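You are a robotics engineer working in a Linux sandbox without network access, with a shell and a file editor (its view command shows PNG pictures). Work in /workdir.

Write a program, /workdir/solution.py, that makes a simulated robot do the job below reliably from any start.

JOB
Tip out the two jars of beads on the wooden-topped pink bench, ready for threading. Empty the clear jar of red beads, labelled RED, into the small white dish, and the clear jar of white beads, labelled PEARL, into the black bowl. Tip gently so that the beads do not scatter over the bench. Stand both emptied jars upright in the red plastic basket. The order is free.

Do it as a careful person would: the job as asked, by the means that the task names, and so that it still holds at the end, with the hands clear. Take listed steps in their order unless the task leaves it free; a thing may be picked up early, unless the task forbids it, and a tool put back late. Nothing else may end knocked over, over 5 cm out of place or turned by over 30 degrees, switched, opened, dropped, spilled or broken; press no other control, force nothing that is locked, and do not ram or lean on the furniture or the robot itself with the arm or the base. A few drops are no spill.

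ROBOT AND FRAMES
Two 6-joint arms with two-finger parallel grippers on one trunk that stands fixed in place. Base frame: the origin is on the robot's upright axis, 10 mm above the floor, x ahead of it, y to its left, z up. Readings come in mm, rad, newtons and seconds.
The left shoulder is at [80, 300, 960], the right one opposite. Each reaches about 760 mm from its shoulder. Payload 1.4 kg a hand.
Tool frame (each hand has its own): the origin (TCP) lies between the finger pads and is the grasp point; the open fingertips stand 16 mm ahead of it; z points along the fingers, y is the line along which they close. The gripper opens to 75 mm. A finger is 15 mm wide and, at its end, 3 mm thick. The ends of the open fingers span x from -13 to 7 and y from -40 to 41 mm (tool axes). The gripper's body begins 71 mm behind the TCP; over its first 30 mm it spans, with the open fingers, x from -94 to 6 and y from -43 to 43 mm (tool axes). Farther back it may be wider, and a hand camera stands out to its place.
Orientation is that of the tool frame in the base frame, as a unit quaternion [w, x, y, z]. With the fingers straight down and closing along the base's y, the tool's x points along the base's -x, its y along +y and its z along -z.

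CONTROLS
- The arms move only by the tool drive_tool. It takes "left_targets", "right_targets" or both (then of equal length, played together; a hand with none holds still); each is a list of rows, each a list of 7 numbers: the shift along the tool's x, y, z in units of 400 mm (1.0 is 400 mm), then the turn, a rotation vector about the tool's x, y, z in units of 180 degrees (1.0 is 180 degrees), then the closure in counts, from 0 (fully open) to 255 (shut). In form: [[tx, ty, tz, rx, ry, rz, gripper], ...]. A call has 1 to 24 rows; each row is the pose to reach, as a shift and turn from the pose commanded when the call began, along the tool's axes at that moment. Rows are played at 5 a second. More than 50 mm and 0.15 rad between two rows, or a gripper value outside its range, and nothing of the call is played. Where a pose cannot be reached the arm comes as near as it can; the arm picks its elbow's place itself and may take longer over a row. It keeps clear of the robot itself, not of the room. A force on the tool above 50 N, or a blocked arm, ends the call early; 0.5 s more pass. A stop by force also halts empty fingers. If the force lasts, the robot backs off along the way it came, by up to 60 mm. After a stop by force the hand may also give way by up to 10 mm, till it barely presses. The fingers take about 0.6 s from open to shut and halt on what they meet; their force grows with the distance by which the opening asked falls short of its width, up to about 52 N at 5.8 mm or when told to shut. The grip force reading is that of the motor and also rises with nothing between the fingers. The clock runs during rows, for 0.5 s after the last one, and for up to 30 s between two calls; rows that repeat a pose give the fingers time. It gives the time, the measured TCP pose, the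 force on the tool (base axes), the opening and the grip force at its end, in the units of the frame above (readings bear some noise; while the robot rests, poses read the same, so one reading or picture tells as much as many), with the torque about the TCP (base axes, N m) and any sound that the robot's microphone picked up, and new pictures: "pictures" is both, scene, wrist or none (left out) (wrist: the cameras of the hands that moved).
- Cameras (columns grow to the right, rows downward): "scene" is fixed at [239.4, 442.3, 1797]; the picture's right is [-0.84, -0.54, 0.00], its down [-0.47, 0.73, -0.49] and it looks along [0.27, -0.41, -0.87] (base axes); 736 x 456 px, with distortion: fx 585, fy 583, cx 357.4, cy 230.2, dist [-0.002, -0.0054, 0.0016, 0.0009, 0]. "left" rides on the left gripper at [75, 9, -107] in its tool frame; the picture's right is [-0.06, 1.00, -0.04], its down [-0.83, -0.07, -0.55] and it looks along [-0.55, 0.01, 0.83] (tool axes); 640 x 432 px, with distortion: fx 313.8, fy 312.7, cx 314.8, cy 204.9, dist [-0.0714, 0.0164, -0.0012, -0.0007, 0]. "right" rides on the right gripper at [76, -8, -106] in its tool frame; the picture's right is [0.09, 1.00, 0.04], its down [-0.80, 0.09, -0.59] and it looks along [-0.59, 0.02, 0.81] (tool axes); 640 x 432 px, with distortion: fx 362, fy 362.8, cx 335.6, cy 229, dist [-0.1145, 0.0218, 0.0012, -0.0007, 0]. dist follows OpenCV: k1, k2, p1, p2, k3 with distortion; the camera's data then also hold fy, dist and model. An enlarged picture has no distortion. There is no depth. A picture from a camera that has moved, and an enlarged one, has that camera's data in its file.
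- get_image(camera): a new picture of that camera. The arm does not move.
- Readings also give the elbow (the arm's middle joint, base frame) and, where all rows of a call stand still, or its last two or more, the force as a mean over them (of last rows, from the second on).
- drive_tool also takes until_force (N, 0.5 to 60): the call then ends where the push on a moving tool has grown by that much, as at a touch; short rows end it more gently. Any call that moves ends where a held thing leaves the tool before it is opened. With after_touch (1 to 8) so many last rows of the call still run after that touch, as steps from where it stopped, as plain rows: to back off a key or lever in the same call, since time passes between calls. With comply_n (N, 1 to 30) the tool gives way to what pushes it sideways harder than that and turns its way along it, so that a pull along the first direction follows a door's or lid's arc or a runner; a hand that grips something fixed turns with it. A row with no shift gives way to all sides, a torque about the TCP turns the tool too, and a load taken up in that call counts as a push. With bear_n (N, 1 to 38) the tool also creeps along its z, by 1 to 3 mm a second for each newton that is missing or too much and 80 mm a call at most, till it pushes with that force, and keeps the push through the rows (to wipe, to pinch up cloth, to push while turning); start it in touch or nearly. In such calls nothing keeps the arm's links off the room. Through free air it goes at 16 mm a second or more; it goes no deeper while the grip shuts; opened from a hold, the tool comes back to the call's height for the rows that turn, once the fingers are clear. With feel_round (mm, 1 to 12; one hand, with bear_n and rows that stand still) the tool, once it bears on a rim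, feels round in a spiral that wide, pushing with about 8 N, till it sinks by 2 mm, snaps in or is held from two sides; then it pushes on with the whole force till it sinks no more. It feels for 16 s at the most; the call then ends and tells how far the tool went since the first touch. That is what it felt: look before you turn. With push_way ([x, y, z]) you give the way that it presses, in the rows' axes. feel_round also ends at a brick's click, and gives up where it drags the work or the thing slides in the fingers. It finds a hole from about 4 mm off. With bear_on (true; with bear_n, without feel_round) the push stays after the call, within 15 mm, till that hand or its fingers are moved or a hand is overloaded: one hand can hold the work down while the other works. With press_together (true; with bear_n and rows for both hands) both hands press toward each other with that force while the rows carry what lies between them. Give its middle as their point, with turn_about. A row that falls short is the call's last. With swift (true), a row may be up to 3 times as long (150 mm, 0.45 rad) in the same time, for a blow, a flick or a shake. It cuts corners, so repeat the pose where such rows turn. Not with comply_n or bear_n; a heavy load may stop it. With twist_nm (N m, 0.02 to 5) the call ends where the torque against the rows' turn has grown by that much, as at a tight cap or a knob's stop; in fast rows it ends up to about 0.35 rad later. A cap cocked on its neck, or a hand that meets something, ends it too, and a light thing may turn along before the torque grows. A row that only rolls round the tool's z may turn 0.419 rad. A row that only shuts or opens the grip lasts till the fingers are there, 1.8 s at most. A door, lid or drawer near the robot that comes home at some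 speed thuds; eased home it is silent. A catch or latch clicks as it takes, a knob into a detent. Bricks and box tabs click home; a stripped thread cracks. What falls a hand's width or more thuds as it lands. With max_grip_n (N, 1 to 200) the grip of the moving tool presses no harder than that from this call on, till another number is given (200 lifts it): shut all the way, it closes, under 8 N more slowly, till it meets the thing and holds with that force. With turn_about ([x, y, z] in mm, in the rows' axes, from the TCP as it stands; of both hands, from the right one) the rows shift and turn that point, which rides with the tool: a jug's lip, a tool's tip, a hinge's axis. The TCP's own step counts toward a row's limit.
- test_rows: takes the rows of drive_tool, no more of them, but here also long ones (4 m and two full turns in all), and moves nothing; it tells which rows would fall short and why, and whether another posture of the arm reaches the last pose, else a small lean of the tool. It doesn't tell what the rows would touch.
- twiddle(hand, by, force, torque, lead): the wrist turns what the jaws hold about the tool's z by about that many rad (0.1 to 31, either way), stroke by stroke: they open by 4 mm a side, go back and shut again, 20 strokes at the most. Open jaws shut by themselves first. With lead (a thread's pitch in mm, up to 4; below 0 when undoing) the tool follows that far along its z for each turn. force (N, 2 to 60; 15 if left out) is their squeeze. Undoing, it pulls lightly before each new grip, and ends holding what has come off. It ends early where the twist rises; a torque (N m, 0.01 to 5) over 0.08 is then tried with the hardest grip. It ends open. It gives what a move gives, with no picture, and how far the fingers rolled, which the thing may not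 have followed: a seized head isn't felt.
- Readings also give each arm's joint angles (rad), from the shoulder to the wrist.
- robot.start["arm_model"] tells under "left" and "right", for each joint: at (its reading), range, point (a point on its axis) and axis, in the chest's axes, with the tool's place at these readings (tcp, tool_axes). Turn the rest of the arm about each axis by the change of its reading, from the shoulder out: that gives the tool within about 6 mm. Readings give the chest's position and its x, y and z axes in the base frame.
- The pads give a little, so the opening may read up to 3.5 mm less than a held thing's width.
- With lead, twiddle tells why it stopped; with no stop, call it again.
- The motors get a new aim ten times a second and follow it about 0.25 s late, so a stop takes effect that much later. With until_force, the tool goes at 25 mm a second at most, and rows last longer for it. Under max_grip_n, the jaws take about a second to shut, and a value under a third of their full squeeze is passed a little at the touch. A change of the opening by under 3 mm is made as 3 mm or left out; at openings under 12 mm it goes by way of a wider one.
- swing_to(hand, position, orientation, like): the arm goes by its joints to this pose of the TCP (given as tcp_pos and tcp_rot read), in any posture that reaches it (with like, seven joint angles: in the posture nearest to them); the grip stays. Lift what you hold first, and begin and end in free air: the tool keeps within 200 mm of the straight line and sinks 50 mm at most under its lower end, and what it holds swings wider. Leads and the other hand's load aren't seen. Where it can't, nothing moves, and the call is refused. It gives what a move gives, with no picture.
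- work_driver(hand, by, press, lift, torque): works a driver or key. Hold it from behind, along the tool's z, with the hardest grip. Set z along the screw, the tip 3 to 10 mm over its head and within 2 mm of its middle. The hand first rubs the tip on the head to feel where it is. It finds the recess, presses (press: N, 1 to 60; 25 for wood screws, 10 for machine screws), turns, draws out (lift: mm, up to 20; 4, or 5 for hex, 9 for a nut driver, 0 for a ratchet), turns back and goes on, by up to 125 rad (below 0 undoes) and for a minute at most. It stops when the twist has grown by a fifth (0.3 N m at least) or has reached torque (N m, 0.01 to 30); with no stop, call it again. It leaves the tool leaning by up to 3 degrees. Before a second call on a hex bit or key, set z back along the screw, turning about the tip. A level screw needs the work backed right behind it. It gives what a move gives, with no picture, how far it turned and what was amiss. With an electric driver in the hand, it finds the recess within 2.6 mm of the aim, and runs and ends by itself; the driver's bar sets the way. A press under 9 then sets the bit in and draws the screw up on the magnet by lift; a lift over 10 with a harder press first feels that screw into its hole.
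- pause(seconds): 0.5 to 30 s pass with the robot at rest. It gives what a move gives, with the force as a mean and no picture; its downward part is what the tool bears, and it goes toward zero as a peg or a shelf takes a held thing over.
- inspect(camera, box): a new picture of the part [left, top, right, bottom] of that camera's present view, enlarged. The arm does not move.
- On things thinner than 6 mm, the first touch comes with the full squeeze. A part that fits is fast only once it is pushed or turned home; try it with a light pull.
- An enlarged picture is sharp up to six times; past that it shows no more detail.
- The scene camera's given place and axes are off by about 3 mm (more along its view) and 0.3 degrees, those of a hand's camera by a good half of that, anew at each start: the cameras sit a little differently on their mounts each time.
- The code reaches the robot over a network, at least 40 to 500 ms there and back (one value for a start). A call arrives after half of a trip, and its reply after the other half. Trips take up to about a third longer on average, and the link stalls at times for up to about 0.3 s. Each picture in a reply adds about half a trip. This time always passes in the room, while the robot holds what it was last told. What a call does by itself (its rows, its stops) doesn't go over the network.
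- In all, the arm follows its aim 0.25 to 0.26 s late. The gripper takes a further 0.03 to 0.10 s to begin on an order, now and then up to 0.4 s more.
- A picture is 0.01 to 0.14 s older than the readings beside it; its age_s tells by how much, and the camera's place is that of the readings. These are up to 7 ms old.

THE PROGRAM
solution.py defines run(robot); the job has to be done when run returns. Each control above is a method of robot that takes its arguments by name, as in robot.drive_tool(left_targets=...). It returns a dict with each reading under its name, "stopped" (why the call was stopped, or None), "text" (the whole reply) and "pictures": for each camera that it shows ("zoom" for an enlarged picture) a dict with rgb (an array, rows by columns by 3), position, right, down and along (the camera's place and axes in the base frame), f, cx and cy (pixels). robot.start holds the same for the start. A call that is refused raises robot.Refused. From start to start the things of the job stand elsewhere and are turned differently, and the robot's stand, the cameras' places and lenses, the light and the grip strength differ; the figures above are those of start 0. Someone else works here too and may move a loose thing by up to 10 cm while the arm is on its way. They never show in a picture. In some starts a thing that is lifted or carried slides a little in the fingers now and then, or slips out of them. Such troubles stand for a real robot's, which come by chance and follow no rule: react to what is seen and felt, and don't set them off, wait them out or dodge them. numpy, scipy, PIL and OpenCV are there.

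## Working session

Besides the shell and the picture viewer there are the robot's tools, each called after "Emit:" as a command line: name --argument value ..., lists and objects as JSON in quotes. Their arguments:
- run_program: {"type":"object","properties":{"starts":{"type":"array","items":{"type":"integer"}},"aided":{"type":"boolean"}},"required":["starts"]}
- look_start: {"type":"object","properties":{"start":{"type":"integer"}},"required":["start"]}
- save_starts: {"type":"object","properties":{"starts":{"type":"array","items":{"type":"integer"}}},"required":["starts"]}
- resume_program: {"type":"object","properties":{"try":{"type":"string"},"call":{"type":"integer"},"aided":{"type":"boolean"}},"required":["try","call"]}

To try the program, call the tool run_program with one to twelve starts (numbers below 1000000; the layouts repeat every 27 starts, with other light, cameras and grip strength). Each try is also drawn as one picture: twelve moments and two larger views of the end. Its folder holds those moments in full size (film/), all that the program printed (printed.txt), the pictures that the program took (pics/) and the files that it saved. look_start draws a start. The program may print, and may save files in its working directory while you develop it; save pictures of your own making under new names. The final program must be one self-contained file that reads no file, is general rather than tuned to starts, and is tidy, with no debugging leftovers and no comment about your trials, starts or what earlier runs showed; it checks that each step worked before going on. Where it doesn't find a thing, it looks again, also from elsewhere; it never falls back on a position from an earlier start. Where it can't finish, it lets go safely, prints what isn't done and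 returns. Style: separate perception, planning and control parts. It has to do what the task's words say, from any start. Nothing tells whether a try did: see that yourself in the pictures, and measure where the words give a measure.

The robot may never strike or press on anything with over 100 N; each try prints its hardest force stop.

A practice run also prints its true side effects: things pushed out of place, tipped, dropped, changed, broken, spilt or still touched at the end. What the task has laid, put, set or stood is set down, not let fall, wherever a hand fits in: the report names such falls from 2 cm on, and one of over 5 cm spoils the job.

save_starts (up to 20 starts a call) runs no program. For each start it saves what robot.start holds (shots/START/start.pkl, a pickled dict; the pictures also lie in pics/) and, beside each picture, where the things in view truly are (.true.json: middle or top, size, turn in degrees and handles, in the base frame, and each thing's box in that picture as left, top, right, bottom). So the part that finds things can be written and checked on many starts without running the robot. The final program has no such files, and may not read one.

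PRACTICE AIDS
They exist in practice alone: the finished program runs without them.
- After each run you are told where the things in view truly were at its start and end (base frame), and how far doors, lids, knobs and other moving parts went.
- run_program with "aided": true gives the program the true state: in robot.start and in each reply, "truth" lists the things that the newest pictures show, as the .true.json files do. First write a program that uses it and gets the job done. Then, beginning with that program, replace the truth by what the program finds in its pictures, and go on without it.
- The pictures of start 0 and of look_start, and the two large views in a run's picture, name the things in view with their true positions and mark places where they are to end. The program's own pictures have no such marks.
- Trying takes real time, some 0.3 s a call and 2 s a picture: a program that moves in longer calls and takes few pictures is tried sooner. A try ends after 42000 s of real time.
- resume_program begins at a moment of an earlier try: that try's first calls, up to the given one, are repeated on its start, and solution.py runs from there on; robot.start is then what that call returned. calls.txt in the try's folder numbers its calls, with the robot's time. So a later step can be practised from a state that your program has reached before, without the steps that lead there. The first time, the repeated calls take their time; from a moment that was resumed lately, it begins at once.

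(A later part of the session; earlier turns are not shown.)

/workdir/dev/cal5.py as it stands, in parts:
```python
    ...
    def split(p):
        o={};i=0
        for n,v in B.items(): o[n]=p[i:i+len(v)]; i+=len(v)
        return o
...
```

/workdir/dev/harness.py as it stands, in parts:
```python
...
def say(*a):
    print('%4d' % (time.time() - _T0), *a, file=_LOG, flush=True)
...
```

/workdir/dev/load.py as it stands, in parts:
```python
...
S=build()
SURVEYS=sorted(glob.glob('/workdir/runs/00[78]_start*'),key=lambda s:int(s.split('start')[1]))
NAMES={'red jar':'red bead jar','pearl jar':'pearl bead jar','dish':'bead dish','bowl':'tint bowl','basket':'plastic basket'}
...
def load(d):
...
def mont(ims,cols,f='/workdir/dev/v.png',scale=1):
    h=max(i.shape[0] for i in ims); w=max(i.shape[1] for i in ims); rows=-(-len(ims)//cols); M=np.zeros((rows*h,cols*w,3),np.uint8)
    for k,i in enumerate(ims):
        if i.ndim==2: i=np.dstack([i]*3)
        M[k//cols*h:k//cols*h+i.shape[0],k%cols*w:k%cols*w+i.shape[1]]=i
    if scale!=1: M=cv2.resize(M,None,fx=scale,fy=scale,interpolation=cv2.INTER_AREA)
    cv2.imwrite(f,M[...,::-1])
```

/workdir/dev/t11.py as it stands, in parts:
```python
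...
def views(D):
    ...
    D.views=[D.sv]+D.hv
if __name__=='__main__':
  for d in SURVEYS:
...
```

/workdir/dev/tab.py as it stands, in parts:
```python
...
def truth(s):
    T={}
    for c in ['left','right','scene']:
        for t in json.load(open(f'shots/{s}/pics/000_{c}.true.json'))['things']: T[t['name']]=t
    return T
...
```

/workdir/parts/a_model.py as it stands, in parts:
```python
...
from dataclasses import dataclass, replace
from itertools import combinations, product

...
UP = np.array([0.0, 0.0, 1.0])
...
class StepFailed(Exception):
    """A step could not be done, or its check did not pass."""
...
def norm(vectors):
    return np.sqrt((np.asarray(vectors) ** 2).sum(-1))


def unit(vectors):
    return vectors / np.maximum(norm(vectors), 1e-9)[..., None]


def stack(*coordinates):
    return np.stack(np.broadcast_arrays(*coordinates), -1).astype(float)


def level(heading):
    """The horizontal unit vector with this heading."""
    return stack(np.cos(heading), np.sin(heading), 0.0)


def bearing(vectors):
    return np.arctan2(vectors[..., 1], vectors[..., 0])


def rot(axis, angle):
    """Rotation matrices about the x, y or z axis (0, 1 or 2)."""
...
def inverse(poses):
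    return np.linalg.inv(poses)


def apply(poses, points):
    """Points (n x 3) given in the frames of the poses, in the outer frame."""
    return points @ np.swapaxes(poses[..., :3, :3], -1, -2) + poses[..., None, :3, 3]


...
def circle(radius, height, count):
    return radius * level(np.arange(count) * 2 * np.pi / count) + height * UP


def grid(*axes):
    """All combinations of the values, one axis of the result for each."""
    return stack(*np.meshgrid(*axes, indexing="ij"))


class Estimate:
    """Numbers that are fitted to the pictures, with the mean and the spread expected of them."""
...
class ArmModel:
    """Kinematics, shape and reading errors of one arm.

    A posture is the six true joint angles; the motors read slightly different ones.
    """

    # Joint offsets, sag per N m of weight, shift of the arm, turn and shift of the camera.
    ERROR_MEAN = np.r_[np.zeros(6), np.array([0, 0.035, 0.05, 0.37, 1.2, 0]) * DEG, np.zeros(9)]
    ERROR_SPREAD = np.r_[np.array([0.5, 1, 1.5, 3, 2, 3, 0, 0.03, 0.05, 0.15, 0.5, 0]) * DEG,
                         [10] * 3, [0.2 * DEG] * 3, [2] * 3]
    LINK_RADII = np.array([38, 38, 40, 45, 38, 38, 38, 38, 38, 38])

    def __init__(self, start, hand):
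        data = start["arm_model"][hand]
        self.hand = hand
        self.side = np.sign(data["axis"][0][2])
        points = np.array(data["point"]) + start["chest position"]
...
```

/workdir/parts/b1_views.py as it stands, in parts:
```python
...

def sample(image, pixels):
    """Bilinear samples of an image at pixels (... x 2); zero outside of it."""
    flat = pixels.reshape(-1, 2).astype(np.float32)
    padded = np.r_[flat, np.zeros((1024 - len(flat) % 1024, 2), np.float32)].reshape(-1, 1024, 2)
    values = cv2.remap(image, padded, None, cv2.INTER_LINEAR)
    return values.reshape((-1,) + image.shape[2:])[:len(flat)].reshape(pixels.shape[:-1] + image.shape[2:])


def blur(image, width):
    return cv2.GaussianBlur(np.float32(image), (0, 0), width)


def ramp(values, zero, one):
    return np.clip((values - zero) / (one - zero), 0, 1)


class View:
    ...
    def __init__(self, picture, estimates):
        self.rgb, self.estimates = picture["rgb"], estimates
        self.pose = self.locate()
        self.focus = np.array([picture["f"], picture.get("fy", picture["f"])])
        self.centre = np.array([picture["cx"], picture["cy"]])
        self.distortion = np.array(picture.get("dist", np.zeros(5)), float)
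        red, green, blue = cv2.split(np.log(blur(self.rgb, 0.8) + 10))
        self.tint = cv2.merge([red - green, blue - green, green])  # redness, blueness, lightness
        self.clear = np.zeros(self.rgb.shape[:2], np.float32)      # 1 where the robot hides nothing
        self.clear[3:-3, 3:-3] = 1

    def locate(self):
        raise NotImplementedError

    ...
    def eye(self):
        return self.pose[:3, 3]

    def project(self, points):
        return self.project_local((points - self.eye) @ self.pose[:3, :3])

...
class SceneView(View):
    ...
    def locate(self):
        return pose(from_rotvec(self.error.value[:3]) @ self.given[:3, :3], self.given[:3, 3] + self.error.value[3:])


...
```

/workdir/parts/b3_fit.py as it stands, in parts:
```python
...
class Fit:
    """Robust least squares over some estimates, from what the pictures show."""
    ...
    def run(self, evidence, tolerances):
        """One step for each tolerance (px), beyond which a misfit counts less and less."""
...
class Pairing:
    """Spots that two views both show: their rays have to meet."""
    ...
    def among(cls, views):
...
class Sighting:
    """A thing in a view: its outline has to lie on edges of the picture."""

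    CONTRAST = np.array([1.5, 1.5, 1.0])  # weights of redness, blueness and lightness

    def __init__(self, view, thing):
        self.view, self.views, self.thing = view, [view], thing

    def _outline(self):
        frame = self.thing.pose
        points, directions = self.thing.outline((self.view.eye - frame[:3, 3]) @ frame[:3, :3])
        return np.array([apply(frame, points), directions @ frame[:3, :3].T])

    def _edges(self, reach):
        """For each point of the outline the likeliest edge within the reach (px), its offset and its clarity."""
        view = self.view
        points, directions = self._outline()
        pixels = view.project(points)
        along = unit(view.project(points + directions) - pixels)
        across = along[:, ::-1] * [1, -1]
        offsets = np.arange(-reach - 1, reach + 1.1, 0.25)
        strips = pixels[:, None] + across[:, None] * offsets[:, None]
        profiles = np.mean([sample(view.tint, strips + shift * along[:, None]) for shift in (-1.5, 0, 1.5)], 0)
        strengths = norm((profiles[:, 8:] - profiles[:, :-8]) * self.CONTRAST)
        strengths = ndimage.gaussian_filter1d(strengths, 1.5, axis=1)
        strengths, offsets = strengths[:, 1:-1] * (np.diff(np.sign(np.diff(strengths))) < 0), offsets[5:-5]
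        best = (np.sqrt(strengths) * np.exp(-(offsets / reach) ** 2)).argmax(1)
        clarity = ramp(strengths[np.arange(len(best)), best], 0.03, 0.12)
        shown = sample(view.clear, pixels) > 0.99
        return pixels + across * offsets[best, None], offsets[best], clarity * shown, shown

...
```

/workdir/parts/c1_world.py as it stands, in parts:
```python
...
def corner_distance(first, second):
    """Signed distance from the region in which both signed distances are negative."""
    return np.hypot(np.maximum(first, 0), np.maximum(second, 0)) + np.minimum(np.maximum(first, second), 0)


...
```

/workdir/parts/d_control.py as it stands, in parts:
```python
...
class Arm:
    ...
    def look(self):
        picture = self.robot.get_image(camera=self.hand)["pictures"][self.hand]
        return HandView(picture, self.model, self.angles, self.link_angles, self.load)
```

View /workdir/dev/v.png

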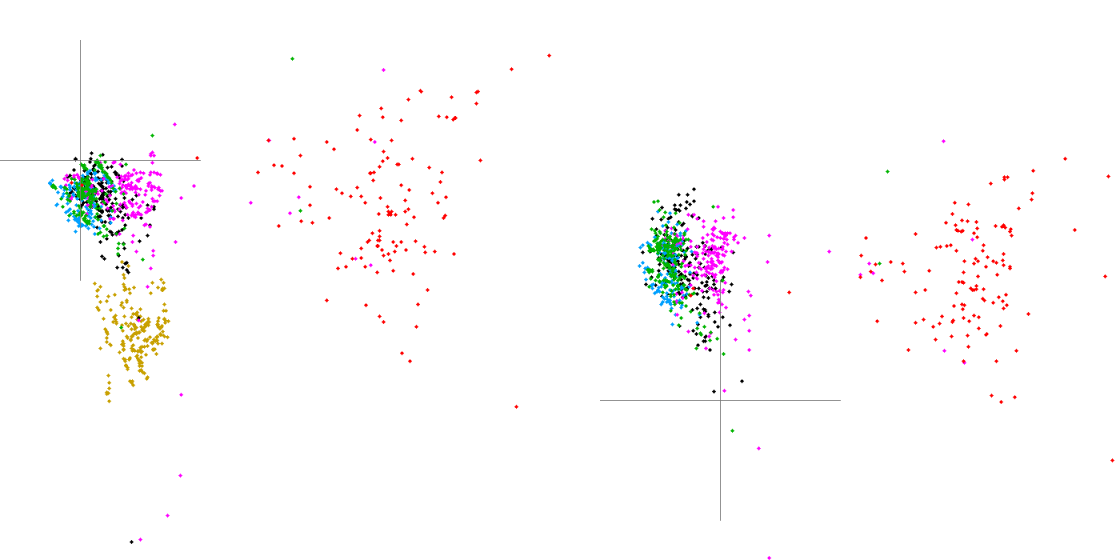

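```bash
cd /workdir && python3 - <<'E'
s=open('parts/a_model.py').read()
s=s.replace("np.array([0, 0.035, 0.05, 0.37, 1.2, 0])","np.array([0, 0.07, 0.05, 0.32, 0.95, 0])").replace("[0.5, 1, 1.5, 3, 2, 3, 0, 0.03, 0.05, 0.15, 0.5, 0]","[0.5, 0.7, 1, 3, 2, 3, 0, 0.03, 0.04, 0.1, 0.4, 0]")
s=s.replace("from itertools import","from functools import cached_property\nfrom itertools import")
open('parts/a_model.py','w').write(s)
s=open('parts/b1_views.py').read()
s=s.replace('''        red, green, blue = cv2.split(np.log(blur(self.rgb, 0.8) + 10))
        self.tint = cv2.merge([red - green, blue - green, green])  # redness, blueness, lightness
        self.clear = np.zeros(self.rgb.shape[:2], np.float32)      # 1 where the robot hides nothing
''','''        self.smooth = blur(self.rgb, 0.8) + 10
        self.tint = np.log(self.smooth) @ TO_TINT
        self.clear = np.zeros(self.rgb.shape[:2], np.float32)  # 1 where the robot hides nothing
''')
s=s.replace('''def sample(image''','''TO_TINT = np.float32([[1, 0, 0], [-1, -1, 1], [0, 1, 0]])  # from log RGB to redness, blueness and lightness
CONTRAST = np.float32([1.5, 1.5, 1.0])                     # how much a change of each makes an edge


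def sample(image''',1)
s=s.replace('''    def project(self, points):''','''    @cached_property
    def colours(self):
        """For each colour, how well each pixel has it (0 to 1)."""
        redness, blueness, lightness = cv2.split(self.tint)
        red, wood = ramp(redness, 0.3, 0.55), ramp(blueness, -0.2, -0.34)
        pale = ramp(lightness, 4.1, 4.5) * (1 - wood) * ramp(blueness, 0.25, 0.1)
        return {"red": red * ramp(redness + blueness, 0.1, 0.3), "black": ramp(lightness, 4.5, 4.0) * (1 - red),
                "white": pale * ramp(redness, 0.25, 0.12), "milky": pale, "wood": wood * ramp(redness, 0.6, 0.45)}

    @cached_property
    def edges(self):
        """The direction of the edge at each pixel as a vector at twice its angle, of length 0 to 1."""
        across, down = (cv2.Sobel(self.tint * CONTRAST, -1, *order) / 8 for order in ((1, 0), (0, 1)))
        energy = (across ** 2 + down ** 2).sum(2) + 0.02 ** 2
        return blur(cv2.merge([(down ** 2 - across ** 2).sum(2) / energy, -2 * (across * down).sum(2) / energy]), 0.8)

    def project(self, points):''',1)
open('parts/b1_views.py','w').write(s)
s=open('parts/b3_fit.py').read()
s=s.replace('''    CONTRAST = np.array([1.5, 1.5, 1.0])  # weights of redness, blueness and lightness

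''','').replace("sample(view.tint, strips","sample(view.smooth, strips").replace("strengths = norm((profiles[:, 8:] - profiles[:, :-8]) * self.CONTRAST)","strengths = norm((profiles[:, 8:] - profiles[:, :-8]) / profiles.mean(1, keepdims=True) @ TO_TINT * CONTRAST)")
open('parts/b3_fit.py','w').write(s)
E
cat > parts/b2_things.py <<'E'


# ---------------------------------------------------------- perception: things

class Thing:
    """A thing of the job. It stands on a level base, and its frame is at the middle of its foot."""

    HEADINGS = [0.0]

    def __init__(self, name, colour, base, size, size_spread):
        self.name, self.colour, self.base = name, colour, base
        self.place = Estimate(np.zeros(3), [30, 30, 0.2])  # x, y, heading
        self.size = Estimate(size, size_spread)

    @property
    def estimates(self):
        return [self.base, self.place, self.size]

    @property
    def foot(self):
        return np.r_[self.place.value[:2], self.base.value]

    @property
    def pose(self):
        return pose(rot(2, self.place.value[2]), self.foot)

    @property
    def height(self):
        return self.size.value[2]

    def colour_match(self, views, poses):
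        """For each pose, how far the thing's colour shows within it and not around it."""
        shares = []
        for probes in self.probes():
            points, hits, seen = apply(poses, probes), 0, 0
            for view in views:
                pixels = view.project(points)
                clear = sample(view.clear, pixels)
                hits += (sample(view.colours[self.colour], pixels) * clear).mean(-1)
                seen += clear.mean(-1)
            shares.append(hits / np.maximum(seen, 0.4 + 0.25 * len(views)))
        return shares[0] - 0.5 * shares[1]

    def edge_match(self, views, poses):
        """For each pose, how far the thing's outline runs along edges."""
        hits, seen = 0, 0
        for view in views:
            points, directions = self.outline(apply(inverse(poses), view.eye[None])[..., 0, :])
            pixels = view.project(apply(poses, points))
            x, y = np.moveaxis(unit(view.project(apply(poses, points + directions)) - pixels), -1, 0)
            clear = sample(view.clear, pixels)
            hits += ((sample(view.edges, pixels) * stack(x * x - y * y, 2 * x * y)).sum(-1) * clear).mean(-1)
            seen += clear.mean(-1)
        return hits / np.maximum(seen, 0.4 + 0.25 * len(views))

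    def match(self, views, poses):
        return self.edge_match(views, poses) * ramp(self.colour_match(views, poses), 0, 0.7)

    def search(self, views, middle, reach, others=(), rise=0.0):
        """The best match and its place (x, y, z, heading) around `middle`, apart from the other things."""
        def poses():
            return pose(rot(2, places[:, 3]), places[:, :3])

        step = self.size.value[0] / 4
        offsets = np.arange(-reach, reach, step)
        places = grid(offsets, offsets, [0], self.HEADINGS).reshape(-1, 4)
        places = places[norm(places[:, :2]) <= reach] + np.r_[middle[:2], self.base.value, 0]
        for other in others:
            places = places[other.footprint(places[:, :3]) > 20]
        places = places[np.argsort(-self.colour_match(views, poses()))[:500]]
        random = np.random.default_rng(0)
        jitter = np.array([step, step, rise, 0.4 * (len(self.HEADINGS) > 1)])
        for copies, keep in ((3, 100), (6, 30), (10, 10), (15, 1)):
            places = np.repeat(places, copies, 0) + random.uniform(-1, 1, (copies * len(places), 4)) * jitter
            scores = self.match(views, poses())
            places, jitter = places[np.argsort(-scores)[:keep]], 0.55 * jitter
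        return scores.max(), places[0]

    def put(self, place):
        self.place.value[:] = self.place.mean[:] = place[[0, 1, 3]]


class Round(Thing):
    """An open cylinder. Its size is its radius, the height of the bevel at its foot, and its height."""

    @property
    def radius(self):
        return self.size.value[0]

    def outline(self, eyes):
        """Points of the edges that show from the eyes, and the edges' directions, in the thing's frame."""
        radius, bevel, height = self.size.value
        half = np.arccos(np.minimum(radius / norm(eyes[..., None, :2]), 1))
        angles = bearing(eyes)[..., None] + np.r_[np.arange(32) * np.pi / 16, np.zeros(32)]
        angles = angles + half * np.r_[np.zeros(32), np.linspace(-0.9, 0.9, 12), np.repeat([-1, 1], 10)]
        heights = np.r_[np.full(32, height), np.full(12, bevel), np.tile(np.linspace(bevel + 4, height - 4, 10), 2)]
        directions = np.where(np.arange(64)[:, None] < 44, level(angles + np.pi / 2), UP)
        return radius * level(angles) + heights[:, None] * UP, directions

    def probes(self):
        """Points within the thing and points around it."""
        within = np.r_[circle(0.7 * self.radius, 0.6 * self.height, 7), circle(0.2 * self.radius, 25, 3)]
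        return within, circle(self.radius + 30, self.height / 2, 8)

    def footprint(self, points):
        """Horizontal distance from the thing's side, below zero within it."""
        return norm((points - self.foot)[..., :2]) - self.radius


class Basket(Thing):
    """An open box. Its size is half its width, half its length, and its height."""

    HEADINGS = np.arange(0, np.pi, 0.35)

    def outline(self, eyes):
        """Points of the rim and its directions, in the basket's frame."""
        turns = np.repeat(np.arange(4) * np.pi / 2, 16)
        directions = level(turns + np.pi / 2)
        along = np.tile(np.linspace(-0.92, 0.92, 16), 4)[:, None]
        return (level(turns) + along * directions + UP) * self.size.value, directions

    def probes(self):
        rim = self.outline(None)[0][::5]
        return rim * [0.8, 0.85, 0.3], rim * [1.5, 1.35, 0.5]

    def footprint(self, points):
        local = np.abs((points - self.foot) @ self.pose[:3, :3]) - self.size.value
        return corner_distance(local[..., 0], local[..., 1])
E
cat > dev/t13.py <<'E'
from t11 import *
def things(z=850):
    b=S.Estimate([z],[15])
    return [S.Round('bowl','black',b,[49,5,55],[2,2,1.5]),S.Basket('basket','red',b,[85,130,60],[6,9,3]),S.Round('dish','white',b,[44.5,5,41],[2,2,1.5]),S.Round('jar','milky',b,[35,1,100],[1,1,1.5]),S.Round('jar','milky',b,[35,1,100],[1,1,1.5])]
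def err(D,t):
    ns=[NAMES[k] for k in NAMES if t.name in k]; return min(S.norm(t.foot[:2]-D.truth[n]['centre'][:2]) for n in ns if n in D.truth)
def detect(D,vs,mid,reach,second=True):
    th=things(); out=[]; done=[]
    for t in th:
        sc,p=t.search(vs,mid if not done else done[0].foot,reach if not done else 520,done,20 if not done else 3); t.put(p)
        if not done and len(vs)>1: t.base.value[:]=p[2]
        t.sc=sc; done.append(t)
    for t in th:
        s2=t.search(vs,done[0].foot,520,[o for o in th if o.name==t.name or th.index(o)<th.index(t)],3)[0] if second and t is not th[3] else 0
        out.append('%s %.2f/%.2f e%-3.0f'%(t.name,t.sc,s2,err(D,t)))
    print('  ',' '.join(out)); return th
if __name__=='__main__':
  for d in SURVEYS:
    D=load(d); views(D); t=time.time(); print(D.name)
    th=detect(D,[D.sv],np.array([300,0,850.]),900); t1=time.time()
    P=S.Pairing.among(D.views); E=[e for v in D.views for e in v.estimates]; F=S.Fit(E); F.run(P,[30,20,12,8,5,3,2,1.5,1,.7,.5,.5]); t2=time.time()
    detect(D,D.views,np.mean([t.foot for t in th],0),500)
  print(t1-t,time.time()-t2)
E
cd dev && time python3 t13.py
```

```text
007_start0
   bowl 0.86/0.42 e6   basket 0.79/0.19 e6   dish 0.88/0.86 e2   jar 0.79/0.00 e2   jar 0.77/0.50 e1  
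   bowl 0.79/0.09 e9   basket 0.85/0.19 e10  dish 0.83/0.31 e10  jar 0.64/0.00 e10  jar 0.48/0.13 e9  
007_start5
   bowl 0.80/0.54 e14  basket 0.92/0.40 e2   dish 0.75/0.55 e4   jar 0.72/0.00 e2   jar 0.69/0.45 e2  
   bowl 0.69/0.10 e5   basket 0.75/0.20 e5   dish 0.70/0.24 e4   jar 0.59/0.00 e5   jar 0.45/0.15 e4  
008_start55
   bowl 0.80/0.46 e18  basket 0.92/0.37 e3   dish 0.78/0.52 e6   jar 0.78/0.00 e4   jar 0.76/0.49 e5  
   bowl 0.73/0.17 e12  basket 0.83/0.23 e6   dish 0.79/0.22 e11  jar 0.59/0.00 e13  jar 0.44/0.18 e12 
008_start56
   bowl 0.85/0.52 e10  basket 0.77/0.35 e21  dish 0.79/0.49 e6   jar 0.80/0.00 e7   jar 0.71/0.47 e221
   bowl 0.81/0.11 e11  basket 0.61/0.17 e7   dish 0.80/0.24 e9   jar 0.53/0.00 e11  jar 0.36/0.22 e13 
008_start57
   bowl 0.87/0.46 e13  basket 0.87/0.19 e3   dish 0.82/0.51 e8   jar 0.85/0.00 e1   jar 0.74/0.53 e4  
   bowl 0.77/0.07 e3   basket 0.87/0.20 e4   dish 0.79/0.27 e2   jar 0.54/0.00 e1   jar 0.43/0.17 e3  
008_start58
   bowl 0.87/0.38 e9   basket 0.60/0.17 e22  dish 0.88/0.86 e7   jar 0.78/0.00 e7   jar 0.58/0.41 e198
   bowl 0.75/0.16 e3   basket 0.68/0.16 e15  dish 0.83/0.28 e4   jar 0.68/0.00 e4   jar 0.49/0.31 e5  
008_start64
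   bowl 0.85/0.47 e24  basket 0.87/0.18 e10  dish 0.56/0.46 e5   jar 0.75/0.00 e6   jar 0.64/0.37 e11 
   bowl 0.73/0.12 e3   basket 0.85/0.26 e4   dish 0.76/0.21 e4   jar 0.55/0.00 e5   jar 0.49/0.07 e3  
008_start66
   bowl 0.88/0.46 e22  basket 0.90/0.21 e5   dish 0.90/0.56 e11  jar 0.82/0.00 e11  jar 0.73/0.54 e15 
   bowl 0.79/0.09 e4   basket 0.87/0.23 e6   dish 0.83/0.28 e4   jar 0.61/0.00 e2   jar 0.38/0.10 e3  
008_start68
   bowl 0.88/0.64 e10  basket 0.88/0.17 e7   dish 0.90/0.84 e6   jar 0.86/0.00 e9   jar 0.59/0.43 e167
   bowl 0.76/0.14 e7   basket 0.76/0.16 e7   dish 0.82/0.35 e5   jar 0.66/0.00 e8   jar 0.53/0.14 e7  
008_start69
   bowl 0.86/0.36 e10  basket 0.87/0.25 e12  dish 0.88/0.84 e5   jar 0.79/0.00 e3   jar 0.70/0.32 e4  
   bowl 0.83/0.12 e3   basket 0.83/0.20 e8   dish 0.76/0.29 e4   jar 0.76/0.00 e3   jar 0.64/0.19 e4  
008_start74
   bowl 0.84/0.56 e27  basket 0.88/0.24 e7   dish 0.69/0.60 e6   jar 0.70/0.00 e2   jar 0.69/0.41 e6  
   bowl 0.81/0.20 e5   basket 0.87/0.25 e6   dish 0.80/0.20 e6   jar 0.59/0.00 e4   jar 0.53/0.09 e3  
008_start75
   bowl 0.83/0.45 e7   basket 0.90/0.24 e5   dish 0.86/0.82 e7   jar 0.75/0.00 e4   jar 0.70/0.42 e4  
   bowl 0.77/0.26 e10  basket 0.85/0.26 e14  dish 0.80/0.47 e11  jar 0.54/0.00 e13  jar 0.49/0.12 e12 
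008_start76
   bowl 0.81/0.43 e3   basket 0.79/0.26 e27  dish 0.80/0.60 e587 jar 0.76/0.00 e8   jar 0.67/0.48 e7  
   bowl 0.79/0.11 e7   basket 0.86/0.24 e10  dish 0.80/0.43 e9   jar 0.71/0.00 e6   jar 0.52/0.18 e7  
008_start78
   bowl 0.82/0.53 e9   basket 0.83/0.33 e10  dish 0.79/0.71 e10  jar 0.78/0.00 e8   jar 0.68/0.38 e9  
   bowl 0.72/0.20 e4   basket 0.80/0.21 e10  dish 0.81/0.30 e8   jar 0.59/0.00 e10  jar 0.47/0.13 e9  
0.6418697834014893 7.227126359939575
real	2m18.108s
user	2m40.923s
sys	0m2.806s
```

```bash
cd /workdir && ls parts
python3 - <<'E'
s=open('/workdir/parts/b2_things.py').read()
s=s.replace("            scores = self.match(views, poses())\n","            scores = self.match(views, poses()) - norm(places[:, :2] - middle[:2]) / 5000\n")
open('/workdir/parts/b2_things.py','w').write(s)
E
cat > parts/b5_survey.py <<'E'


class Survey:
    """What is known of the bench and the things on it."""

    def __init__(self):
        self.bench = Estimate([850.0], [15])  # the height of a workbench, until it is measured
        self.bowl = Round("black bowl", "black", self.bench, [49, 5, 55], [2, 2, 1.5])
        self.dish = Round("white dish", "white", self.bench, [44.5, 5, 41], [2, 2, 1.5])
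        self.basket = Basket("red basket", "red", self.bench, [85, 130, 60], [6, 9, 3])
        self.jars = [Round("jar", "milky", self.bench, [35, 1, 100], [0.7, 0.7, 1.5]) for _ in range(2)]
        self.things = [self.bowl, self.dish, self.basket, *self.jars]
        self.views = []

    @property
    def middle(self):
        return np.mean([thing.foot for thing in self.things], 0)

    def glance(self, view):
        """Place the things roughly from the scene camera alone, to know where to look."""
        self.views.append(view)
        self.bowl.put(self.bowl.search([view], np.array([300.0, 0]), 900, rise=15)[1])
        for count, thing in enumerate(self.things[1:], 1):
            thing.put(thing.search([view], self.bowl.foot, 520, self.things[:count])[1])

    def measure(self):
        """Calibrate the cameras and the arms against all views, and find the things in them."""
        cameras = [estimate for view in self.views for estimate in view.estimates]
        evidence = Pairing.among(self.views)
        Fit(cameras).run(evidence, [30, 20, 12, 8, 5, 3, 2, 1.5, 1, 0.7, 0.5])
        middle = self.middle
        for count, thing in enumerate(self.things):
            match, place = thing.search(self.views, middle, 500, self.things[:count], rise=3 if count else 25)
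            say(thing.name, round(match, 2), place)  #dbg
            if match < 0.25:
                raise StepFailed(f"no {thing.name} was found")
            thing.put(place)
            if count == 0:
                self.bench.value[:] = place[2]
            evidence += [Sighting(view, thing) for view in self.views]
            if thing is self.dish:
                Fit(cameras + [self.bench, self.bowl.place, self.dish.place]).run(evidence, [5, 4, 3, 2, 1.5, 1])
        Fit(self.basket.estimates[1:]).run([Sighting(view, self.basket) for view in self.views], [6, 5, 4, 3, 2])
        shapes = [estimate for thing in self.things for estimate in thing.estimates]
        Fit(cameras + shapes).run(evidence, [2, 1.5, 1, 0.7, 0.5, 0.5])
E
cat > dev/t14.py <<'E'
from t13 import *
S.say=lambda *a:OUT.append(a[1])
for d in SURVEYS:
    OUT=[]; D=load(d); views(D); t0=time.time(); V=S.Survey(); V.glance(D.sv); g=[round(err(D,t)) for t in V.things if not setattr(t,'name',t.name.split()[-1])]; V.views+=D.hv; V.measure()
    T=D.truth; tr=[T['tint bowl'],T['bead dish'],T['plastic basket']]+[min((T['red bead jar'],T['pearl bead jar']),key=lambda t:S.norm(j.foot[:2]-t['centre'][:2])) for j in V.jars]
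    e=np.array([t.foot[:2]-r['centre'][:2] for t,r in zip(V.things,tr)])
    print(D.name[4:],g,np.array(OUT),'dz %.1f'%(V.bench.value[0]-T['tint bowl']['foot_top_z'][0]),(e-e.mean(0)).ravel().round(), 'bask',(V.basket.size.value*[2,2,1]-tr[2]['size']).round(),round((np.degrees(V.basket.place.value[2])-tr[2]['yaw']+90)%180-90),np.ravel([t.size.value for t in V.things if t is not V.basket]).round(1))
    pickle.dump(([e.value for v in D.views for e in v.estimates],[e.value for t in V.things for e in t.estimates]),open('/workdir/dev/c_%s.pkl'%D.name,'wb'))
print(time.time()-t0)
E
cd dev && time python3 t14.py
```

```text
a_model.py
b1_views.py
b2_things.py
b3_fit.py
c1_world.py
d_control.py/workdir/parts/b3_fit.py:107: RuntimeWarning: invalid value encountered in divide
  strengths = norm((profiles[:, 8:] - profiles[:, :-8]) / profiles.mean(1, keepdims=True) @ TO_TINT * CONTRAST)
Traceback (most recent call last):
  File "/workdir/dev/t14.py", line 4, in <module>
    OUT=[]; D=load(d); views(D); t0=time.time(); V=S.Survey(); V.glance(D.sv); g=[round(err(D,t)) for t in V.things if not setattr(t,'name',t.name.split()[-1])]; V.views+=D.hv; V.measure()
                                                                                                                                                                                 ~~~~~~~~~^^
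  File "/workdir/parts/b5_survey.py", line 33, in measure
    match, place = thing.search(self.views, middle, 500, self.things[:count], rise=3 if count else 25)
                   ~~~~~~~~~~~~^^^^^^^^^^^^^^^^^^^^^^^^^^^^^^^^^^^^^^^^^^^^^^^^^^^^^^^^^^^^^^^^^^^^^^^
  File "/workdir/parts/b2_things.py", line 77, in search
    return scores.max(), places[0]
           ~~~~~~~~~~^^
ValueError: zero-size array to reduction operation maximum which has no identity

real	0m5.668s
user	0m7.316s
sys	0m0.487s
```

```bash
cd /workdir && sed -i 's/        profiles = np.mean(\[sample(view.smooth/        profiles = 1 + np.mean([sample(view.smooth/' parts/b3_fit.py && cd dev && time python3 t14.py
```

```text
start0 [8, 3, 11, 2, 2] [0.77 0.78 0.73 0.63 0.47] dz -2.9 [ 0.  1.  0.  1. -3. -1.  1. -0.  2. -1.] bask [ 5.  2. -0.] 0 [47.8  4.3 56.  43.6  6.4 42.6 34.   2.2 98.9 33.7  0.2 96.5]
start5 [11, 1, 2, 2, 1] [0.67 0.65 0.71 0.57 0.41] dz -2.7 [ 0.  0.  0.  1. -1.  2.  0. -2.  0. -1.] bask [ 2.  2. -1.] 0 [48.6  2.8 54.  43.4  2.7 40.  34.4  2.1 98.7 34.4  1.6 98.4]
start55 [19, 3, 3, 3, 3] [0.72 0.76 0.83 0.58 0.42] dz -6.2 [-0.  0. -1.  0. -2. -2.  2.  1.  2.  0.] bask [ 2.  2. -0.] 0 [48.3  4.3 55.5 44.   6.8 42.2 34.1  1.6 98.2 34.3  0.8 97.9]
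start56 [8, 6, 17, 6, 219] [0.78 0.75 0.58 0.51 0.31] dz -5.4 [ 1.  1. -1.  1. -3.  0.  1. -1.  2. -1.] bask [1. 1. 1.] 0 [47.9  3.4 55.  44.4  7.7 41.7 33.7  2.  98.8 34.2  0.7 97.3]
start57 [11, 5, 5, 1, 3] [0.74 0.74 0.77 0.5  0.38] dz 1.4 [-0.  0.  1. -0. -1.  1.  1. -1. -0. -0.] bask [ 0. -0. -0.] 0 [48.3  5.6 57.1 43.7  5.9 42.  34.1  1.2 98.  34.   0.8 98.2]
start58 [8, 6, 23, 7, 199] [0.73 0.78 0.57 0.66 0.44] dz 2.7 [ 1. -0. -0.  0. -3. -2.  1.  0.  2.  2.] bask [ 1.  8. -2.] 0 [48.7  5.1 54.5 44.   5.5 41.2 34.2  3.  99.6 33.7  0.1 96.7]
start64 [15, 7, 9, 6, 9] [0.71 0.72 0.79 0.55 0.45] dz -4.7 [ 0.  0.  0.  1. -2. -1.  1. -0.  1. -1.] bask [ 0.  1. -1.] 0 [47.9  4.4 56.4 43.6  6.1 42.3 33.9  1.8 98.6 34.   0.5 97.2]
start66 [19, 11, 4, 12, 13] [0.79 0.78 0.8  0.59 0.34] dz -0.1 [ 0.  0. -1.  1. -2. -1.  1. -0.  2.  0.] bask [ 2.  1. -0.] 0 [48.2  3.7 55.  44.2  6.1 41.8 34.2  2.  98.8 33.4  0.7 97.7]
start68 [6, 6, 6, 9, 166] [0.77 0.77 0.78 0.65 0.51] dz 2.2 [-1.  0. -0.  1. -3.  0.  1. -1.  3. -1.] bask [ 2.  0. -0.] 0 [48.1  4.9 55.9 44.6  6.6 40.6 34.   1.8 98.7 33.9  0.7 97.4]
start69 [10, 5, 12, 6, 7] [0.82 0.71 0.8  0.73 0.6 ] dz -3.4 [ 0. -0. -1.  0. -3. -2.  2.  0.  2.  2.] bask [ 2. -2. -3.] -1 [48.8  4.6 53.8 44.1  7.4 42.3 34.2  1.7 96.6 34.4  1.3 97.5]
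start74 [12, 7, 4, 1, 2] [0.79 0.78 0.81 0.56 0.5 ] dz -2.7 [-0. -0. -0.  0. -0. -1.  1.  1.  0. -0.] bask [ 1.  2. -1.] 0 [47.8  3.4 54.8 43.5  4.9 41.6 33.5  1.8 98.2 33.7  1.2 98. ]
start75 [8, 6, 5, 3, 4] [0.74 0.76 0.77 0.5  0.47] dz 0.9 [ 1.  0. -0. -0. -2.  0.  1. -1.  1.  0.] bask [ 0. -0. -1.] 0 [47.9  4.9 56.2 43.8  6.  41.4 33.7  0.7 96.  34.1  2.2 98. ]
start76 [5, 583, 22, 11, 12] [0.77 0.75 0.8  0.69 0.44] dz -4.4 [-1. -0. -1.  1. -1. -2.  1.  1.  2. -0.] bask [ 1. -2. -4.] 0 [48.2  3.6 54.  44.4  6.6 40.6 34.3  2.6 99.5 34.2  0.6 97.1]
start78 [9, 10, 12, 8, 9] [0.76 0.77 0.77 0.55 0.43] dz -0.9 [ 1.  1.  1.  2. -2. -0. -0. -1.  0. -1.] bask [-0.  2. -1.] 0 [48.   4.5 55.8 44.4  7.4 41.7 33.7  1.6 98.2 34.   0.8 97.7]
9.022117376327515
real	2m2.566s
user	2m52.754s
sys	0m1.176s
```

```bash
cd /workdir && cat > dev/t15.py <<'E'
from t11 import *
def cal(d):
    D=load(d); views(D); V=D.V=S.Survey(); V.views=D.views; a,b=pickle.load(open('/workdir/dev/c_%s.pkl'%D.name,'rb'))
    for e,v in zip([e for v in D.views for e in v.estimates]+[e for t in V.things for e in t.estimates],a+b): e.value[:]=v
    for v in D.views: v.pose=v.locate()
    D.off=V.bowl.foot-np.r_[D.truth['tint bowl']['centre'][:2],D.truth['tint bowl']['foot_top_z'][0]]
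    return D
def crop(v,t,size=250):
    p=v.project(S.Sighting(v,t)._outline()[0]); c=(p.min(0)+p.max(0))/2; k=size/(np.ptp(p,axis=0).max()*1.25)
    im=cv2.warpAffine(v.rgb,np.array([[k,0,size/2-k*c[0]],[0,k,size/2-k*c[1]]]),(size,size),flags=cv2.INTER_CUBIC)
    for q in (p-c)*k+size/2: cv2.circle(im,tuple(np.int32(q.round())),1,(0,255,0),-1)
    return im
if __name__=='__main__':
    ims=[]
    for n in (56,75):
        D=cal(n)
        for t in D.V.jars: ims+=[crop(v,t) for v in D.views if S.sample(v.clear,v.project(t.foot+[0,0,50]))>0][::2][:6]
    mont(ims,6)
E
cd dev && python3 t15.py
```

```text
(no output)
```

View /workdir/dev/v.png

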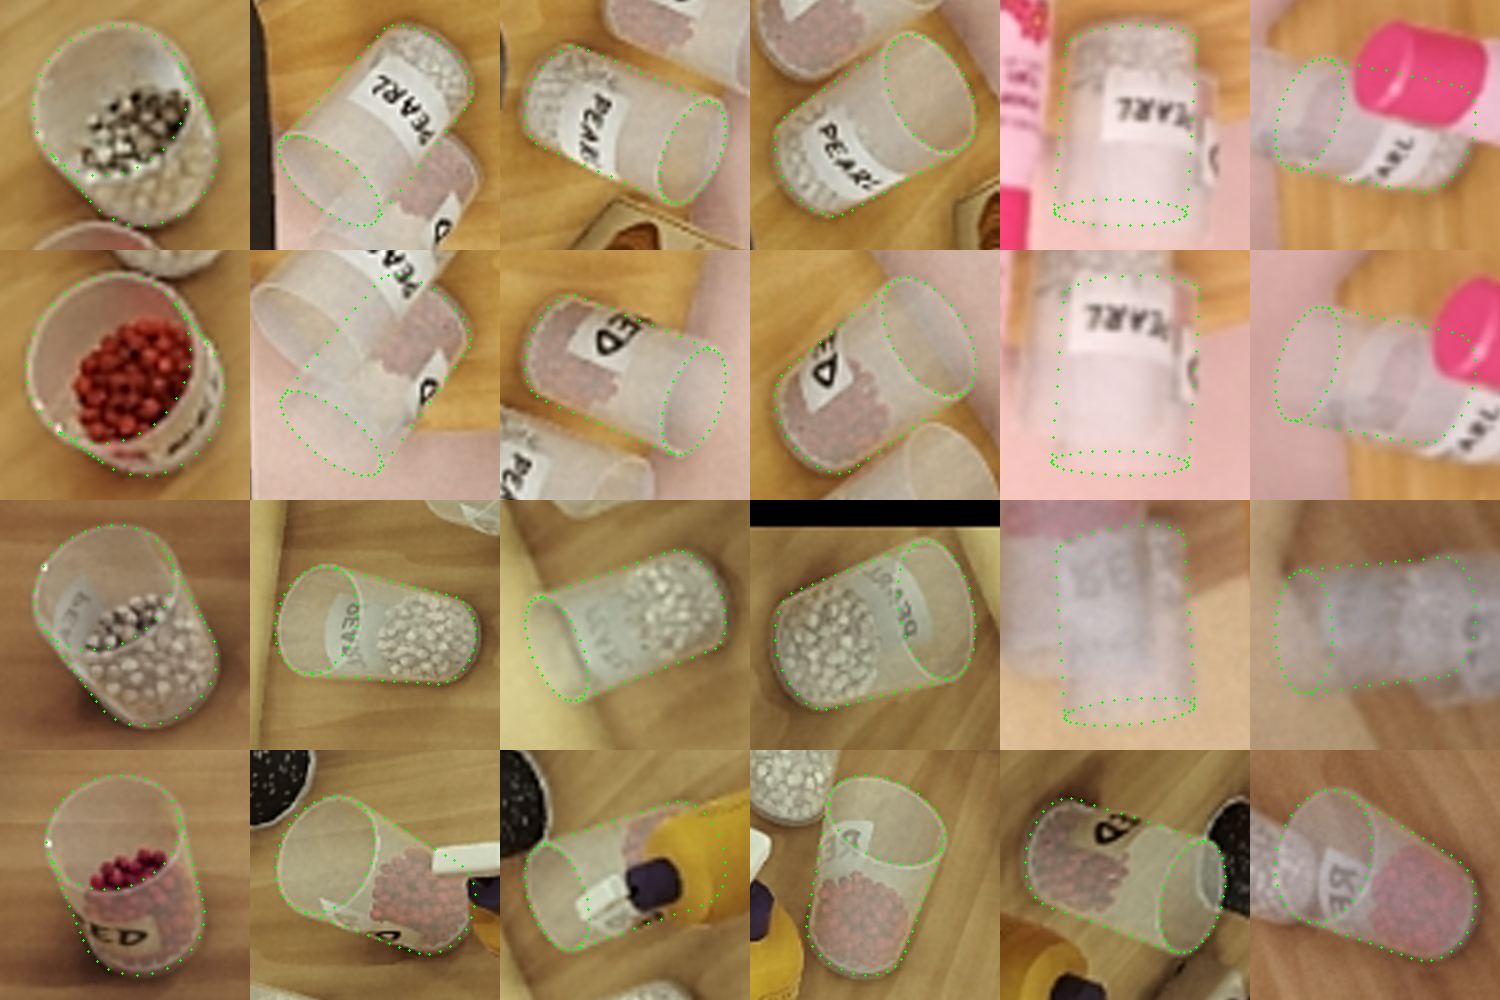

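```bash
cd /workdir && python3 - <<'E'
s=open('/workdir/parts/b2_things.py').read()
s=s.replace("        return radius * level(angles) + heights[:, None] * UP, directions\n","""        inner = (heights == height) * ramp(np.cos(angles - bearing(eyes)[..., None]), 0.1, 0.5)  # the near rim
        return (radius - 2 * inner[..., None]) * level(angles) + heights[:, None] * UP, directions
""")
open('/workdir/parts/b2_things.py','w').write(s)
E
cat > dev/t16.py <<'E'
from t15 import *
from scipy import ndimage
import warnings; warnings.simplefilter('ignore')
blur,ramp,norm,sample=S.blur,S.ramp,S.norm,S.sample
STEP=3.
def wide(a,w):
    s=cv2.resize(np.float32(a),None,fx=1/8,fy=1/8,interpolation=cv2.INTER_AREA); return cv2.resize(blur(s,w/8),a.shape[1::-1])
def masks(V):
    ax=np.arange(-840,840,STEP); floor=V.middle+S.grid(ax,ax,[0])[:,:,0]
    T=[];C=[];W=[]
    for v in V.views:
        px=v.project(floor); T.append(sample(v.tint,px)); C.append(sample(v.clear,px)>.99); W.append(sample(v.colours['wood'],px)>.5)
    T,C,W=map(np.array,(T,C,W)); W&=C
    near=norm(floor-V.middle)<250
    for i in range(len(T)):
        if (W[i]&near).sum()<200: C[i]=W[i]=False; continue
        T[i]-=np.median(T[i][W[i]&near],0); W[i]&=norm(T[i]/[.16,.25,.9])<1
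    share=W.sum(0)/np.maximum(C.sum(0),2)
    lab,n=ndimage.label(ndimage.binary_opening(share>.55,iterations=3)); 
    keep=np.isin(lab,np.unique(lab[near]))&(lab>0)
    bench=np.zeros(keep.shape,np.uint8); cv2.fillPoly(bench,[np.int32(cv2.boxPoints(cv2.minAreaRect(cv2.findNonZero(np.uint8(keep)))))],1); bench=bench>0
    use=np.where(bench,W,C)
    ortho=np.nan_to_num(np.nanmedian(np.where(use[...,None],T,np.nan),0))
    ortho[bench&(W.sum(0)<3)]=0
    B=[]
    for t,c in zip(T,C):
        d=t-ortho; g=c*ramp(norm(d*S.CONTRAST),.35,.15)
        for k in range(2):
            off=wide(d*g[...,None],20)/(wide(g,20)+.05)[...,None]; g=c*ramp(norm((d-off)*S.CONTRAST),.2,.1)
        B.append(g)
    return floor,np.float32(B),np.float32(C),ortho,bench,share
if __name__=='__main__':
    D=cal(int(sys.argv[1])); t=time.time(); floor,B,C,ortho,bench,share=masks(D.V); print(time.time()-t)
    col=lambda t:np.uint8(np.clip(np.exp(np.dstack([t[...,0]+t[...,2],t[...,2],t[...,1]+t[...,2]])+[5.1,4.9,4.4]),0,255))
    ims=[col(ortho),np.uint8(np.dstack([share*255,share*255,bench*150]))]
    for v,b,c in list(zip(D.views,B,C))[::2][:9]:
        ims+=[sample(v.rgb,v.project(floor)),np.uint8(np.dstack([b*255,b*255,b*255+(1-c)*120]))]
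    mont(ims,4,scale=.65)
E
cd dev && python3 t16.py 55
```

```text
2.16562819480896
```

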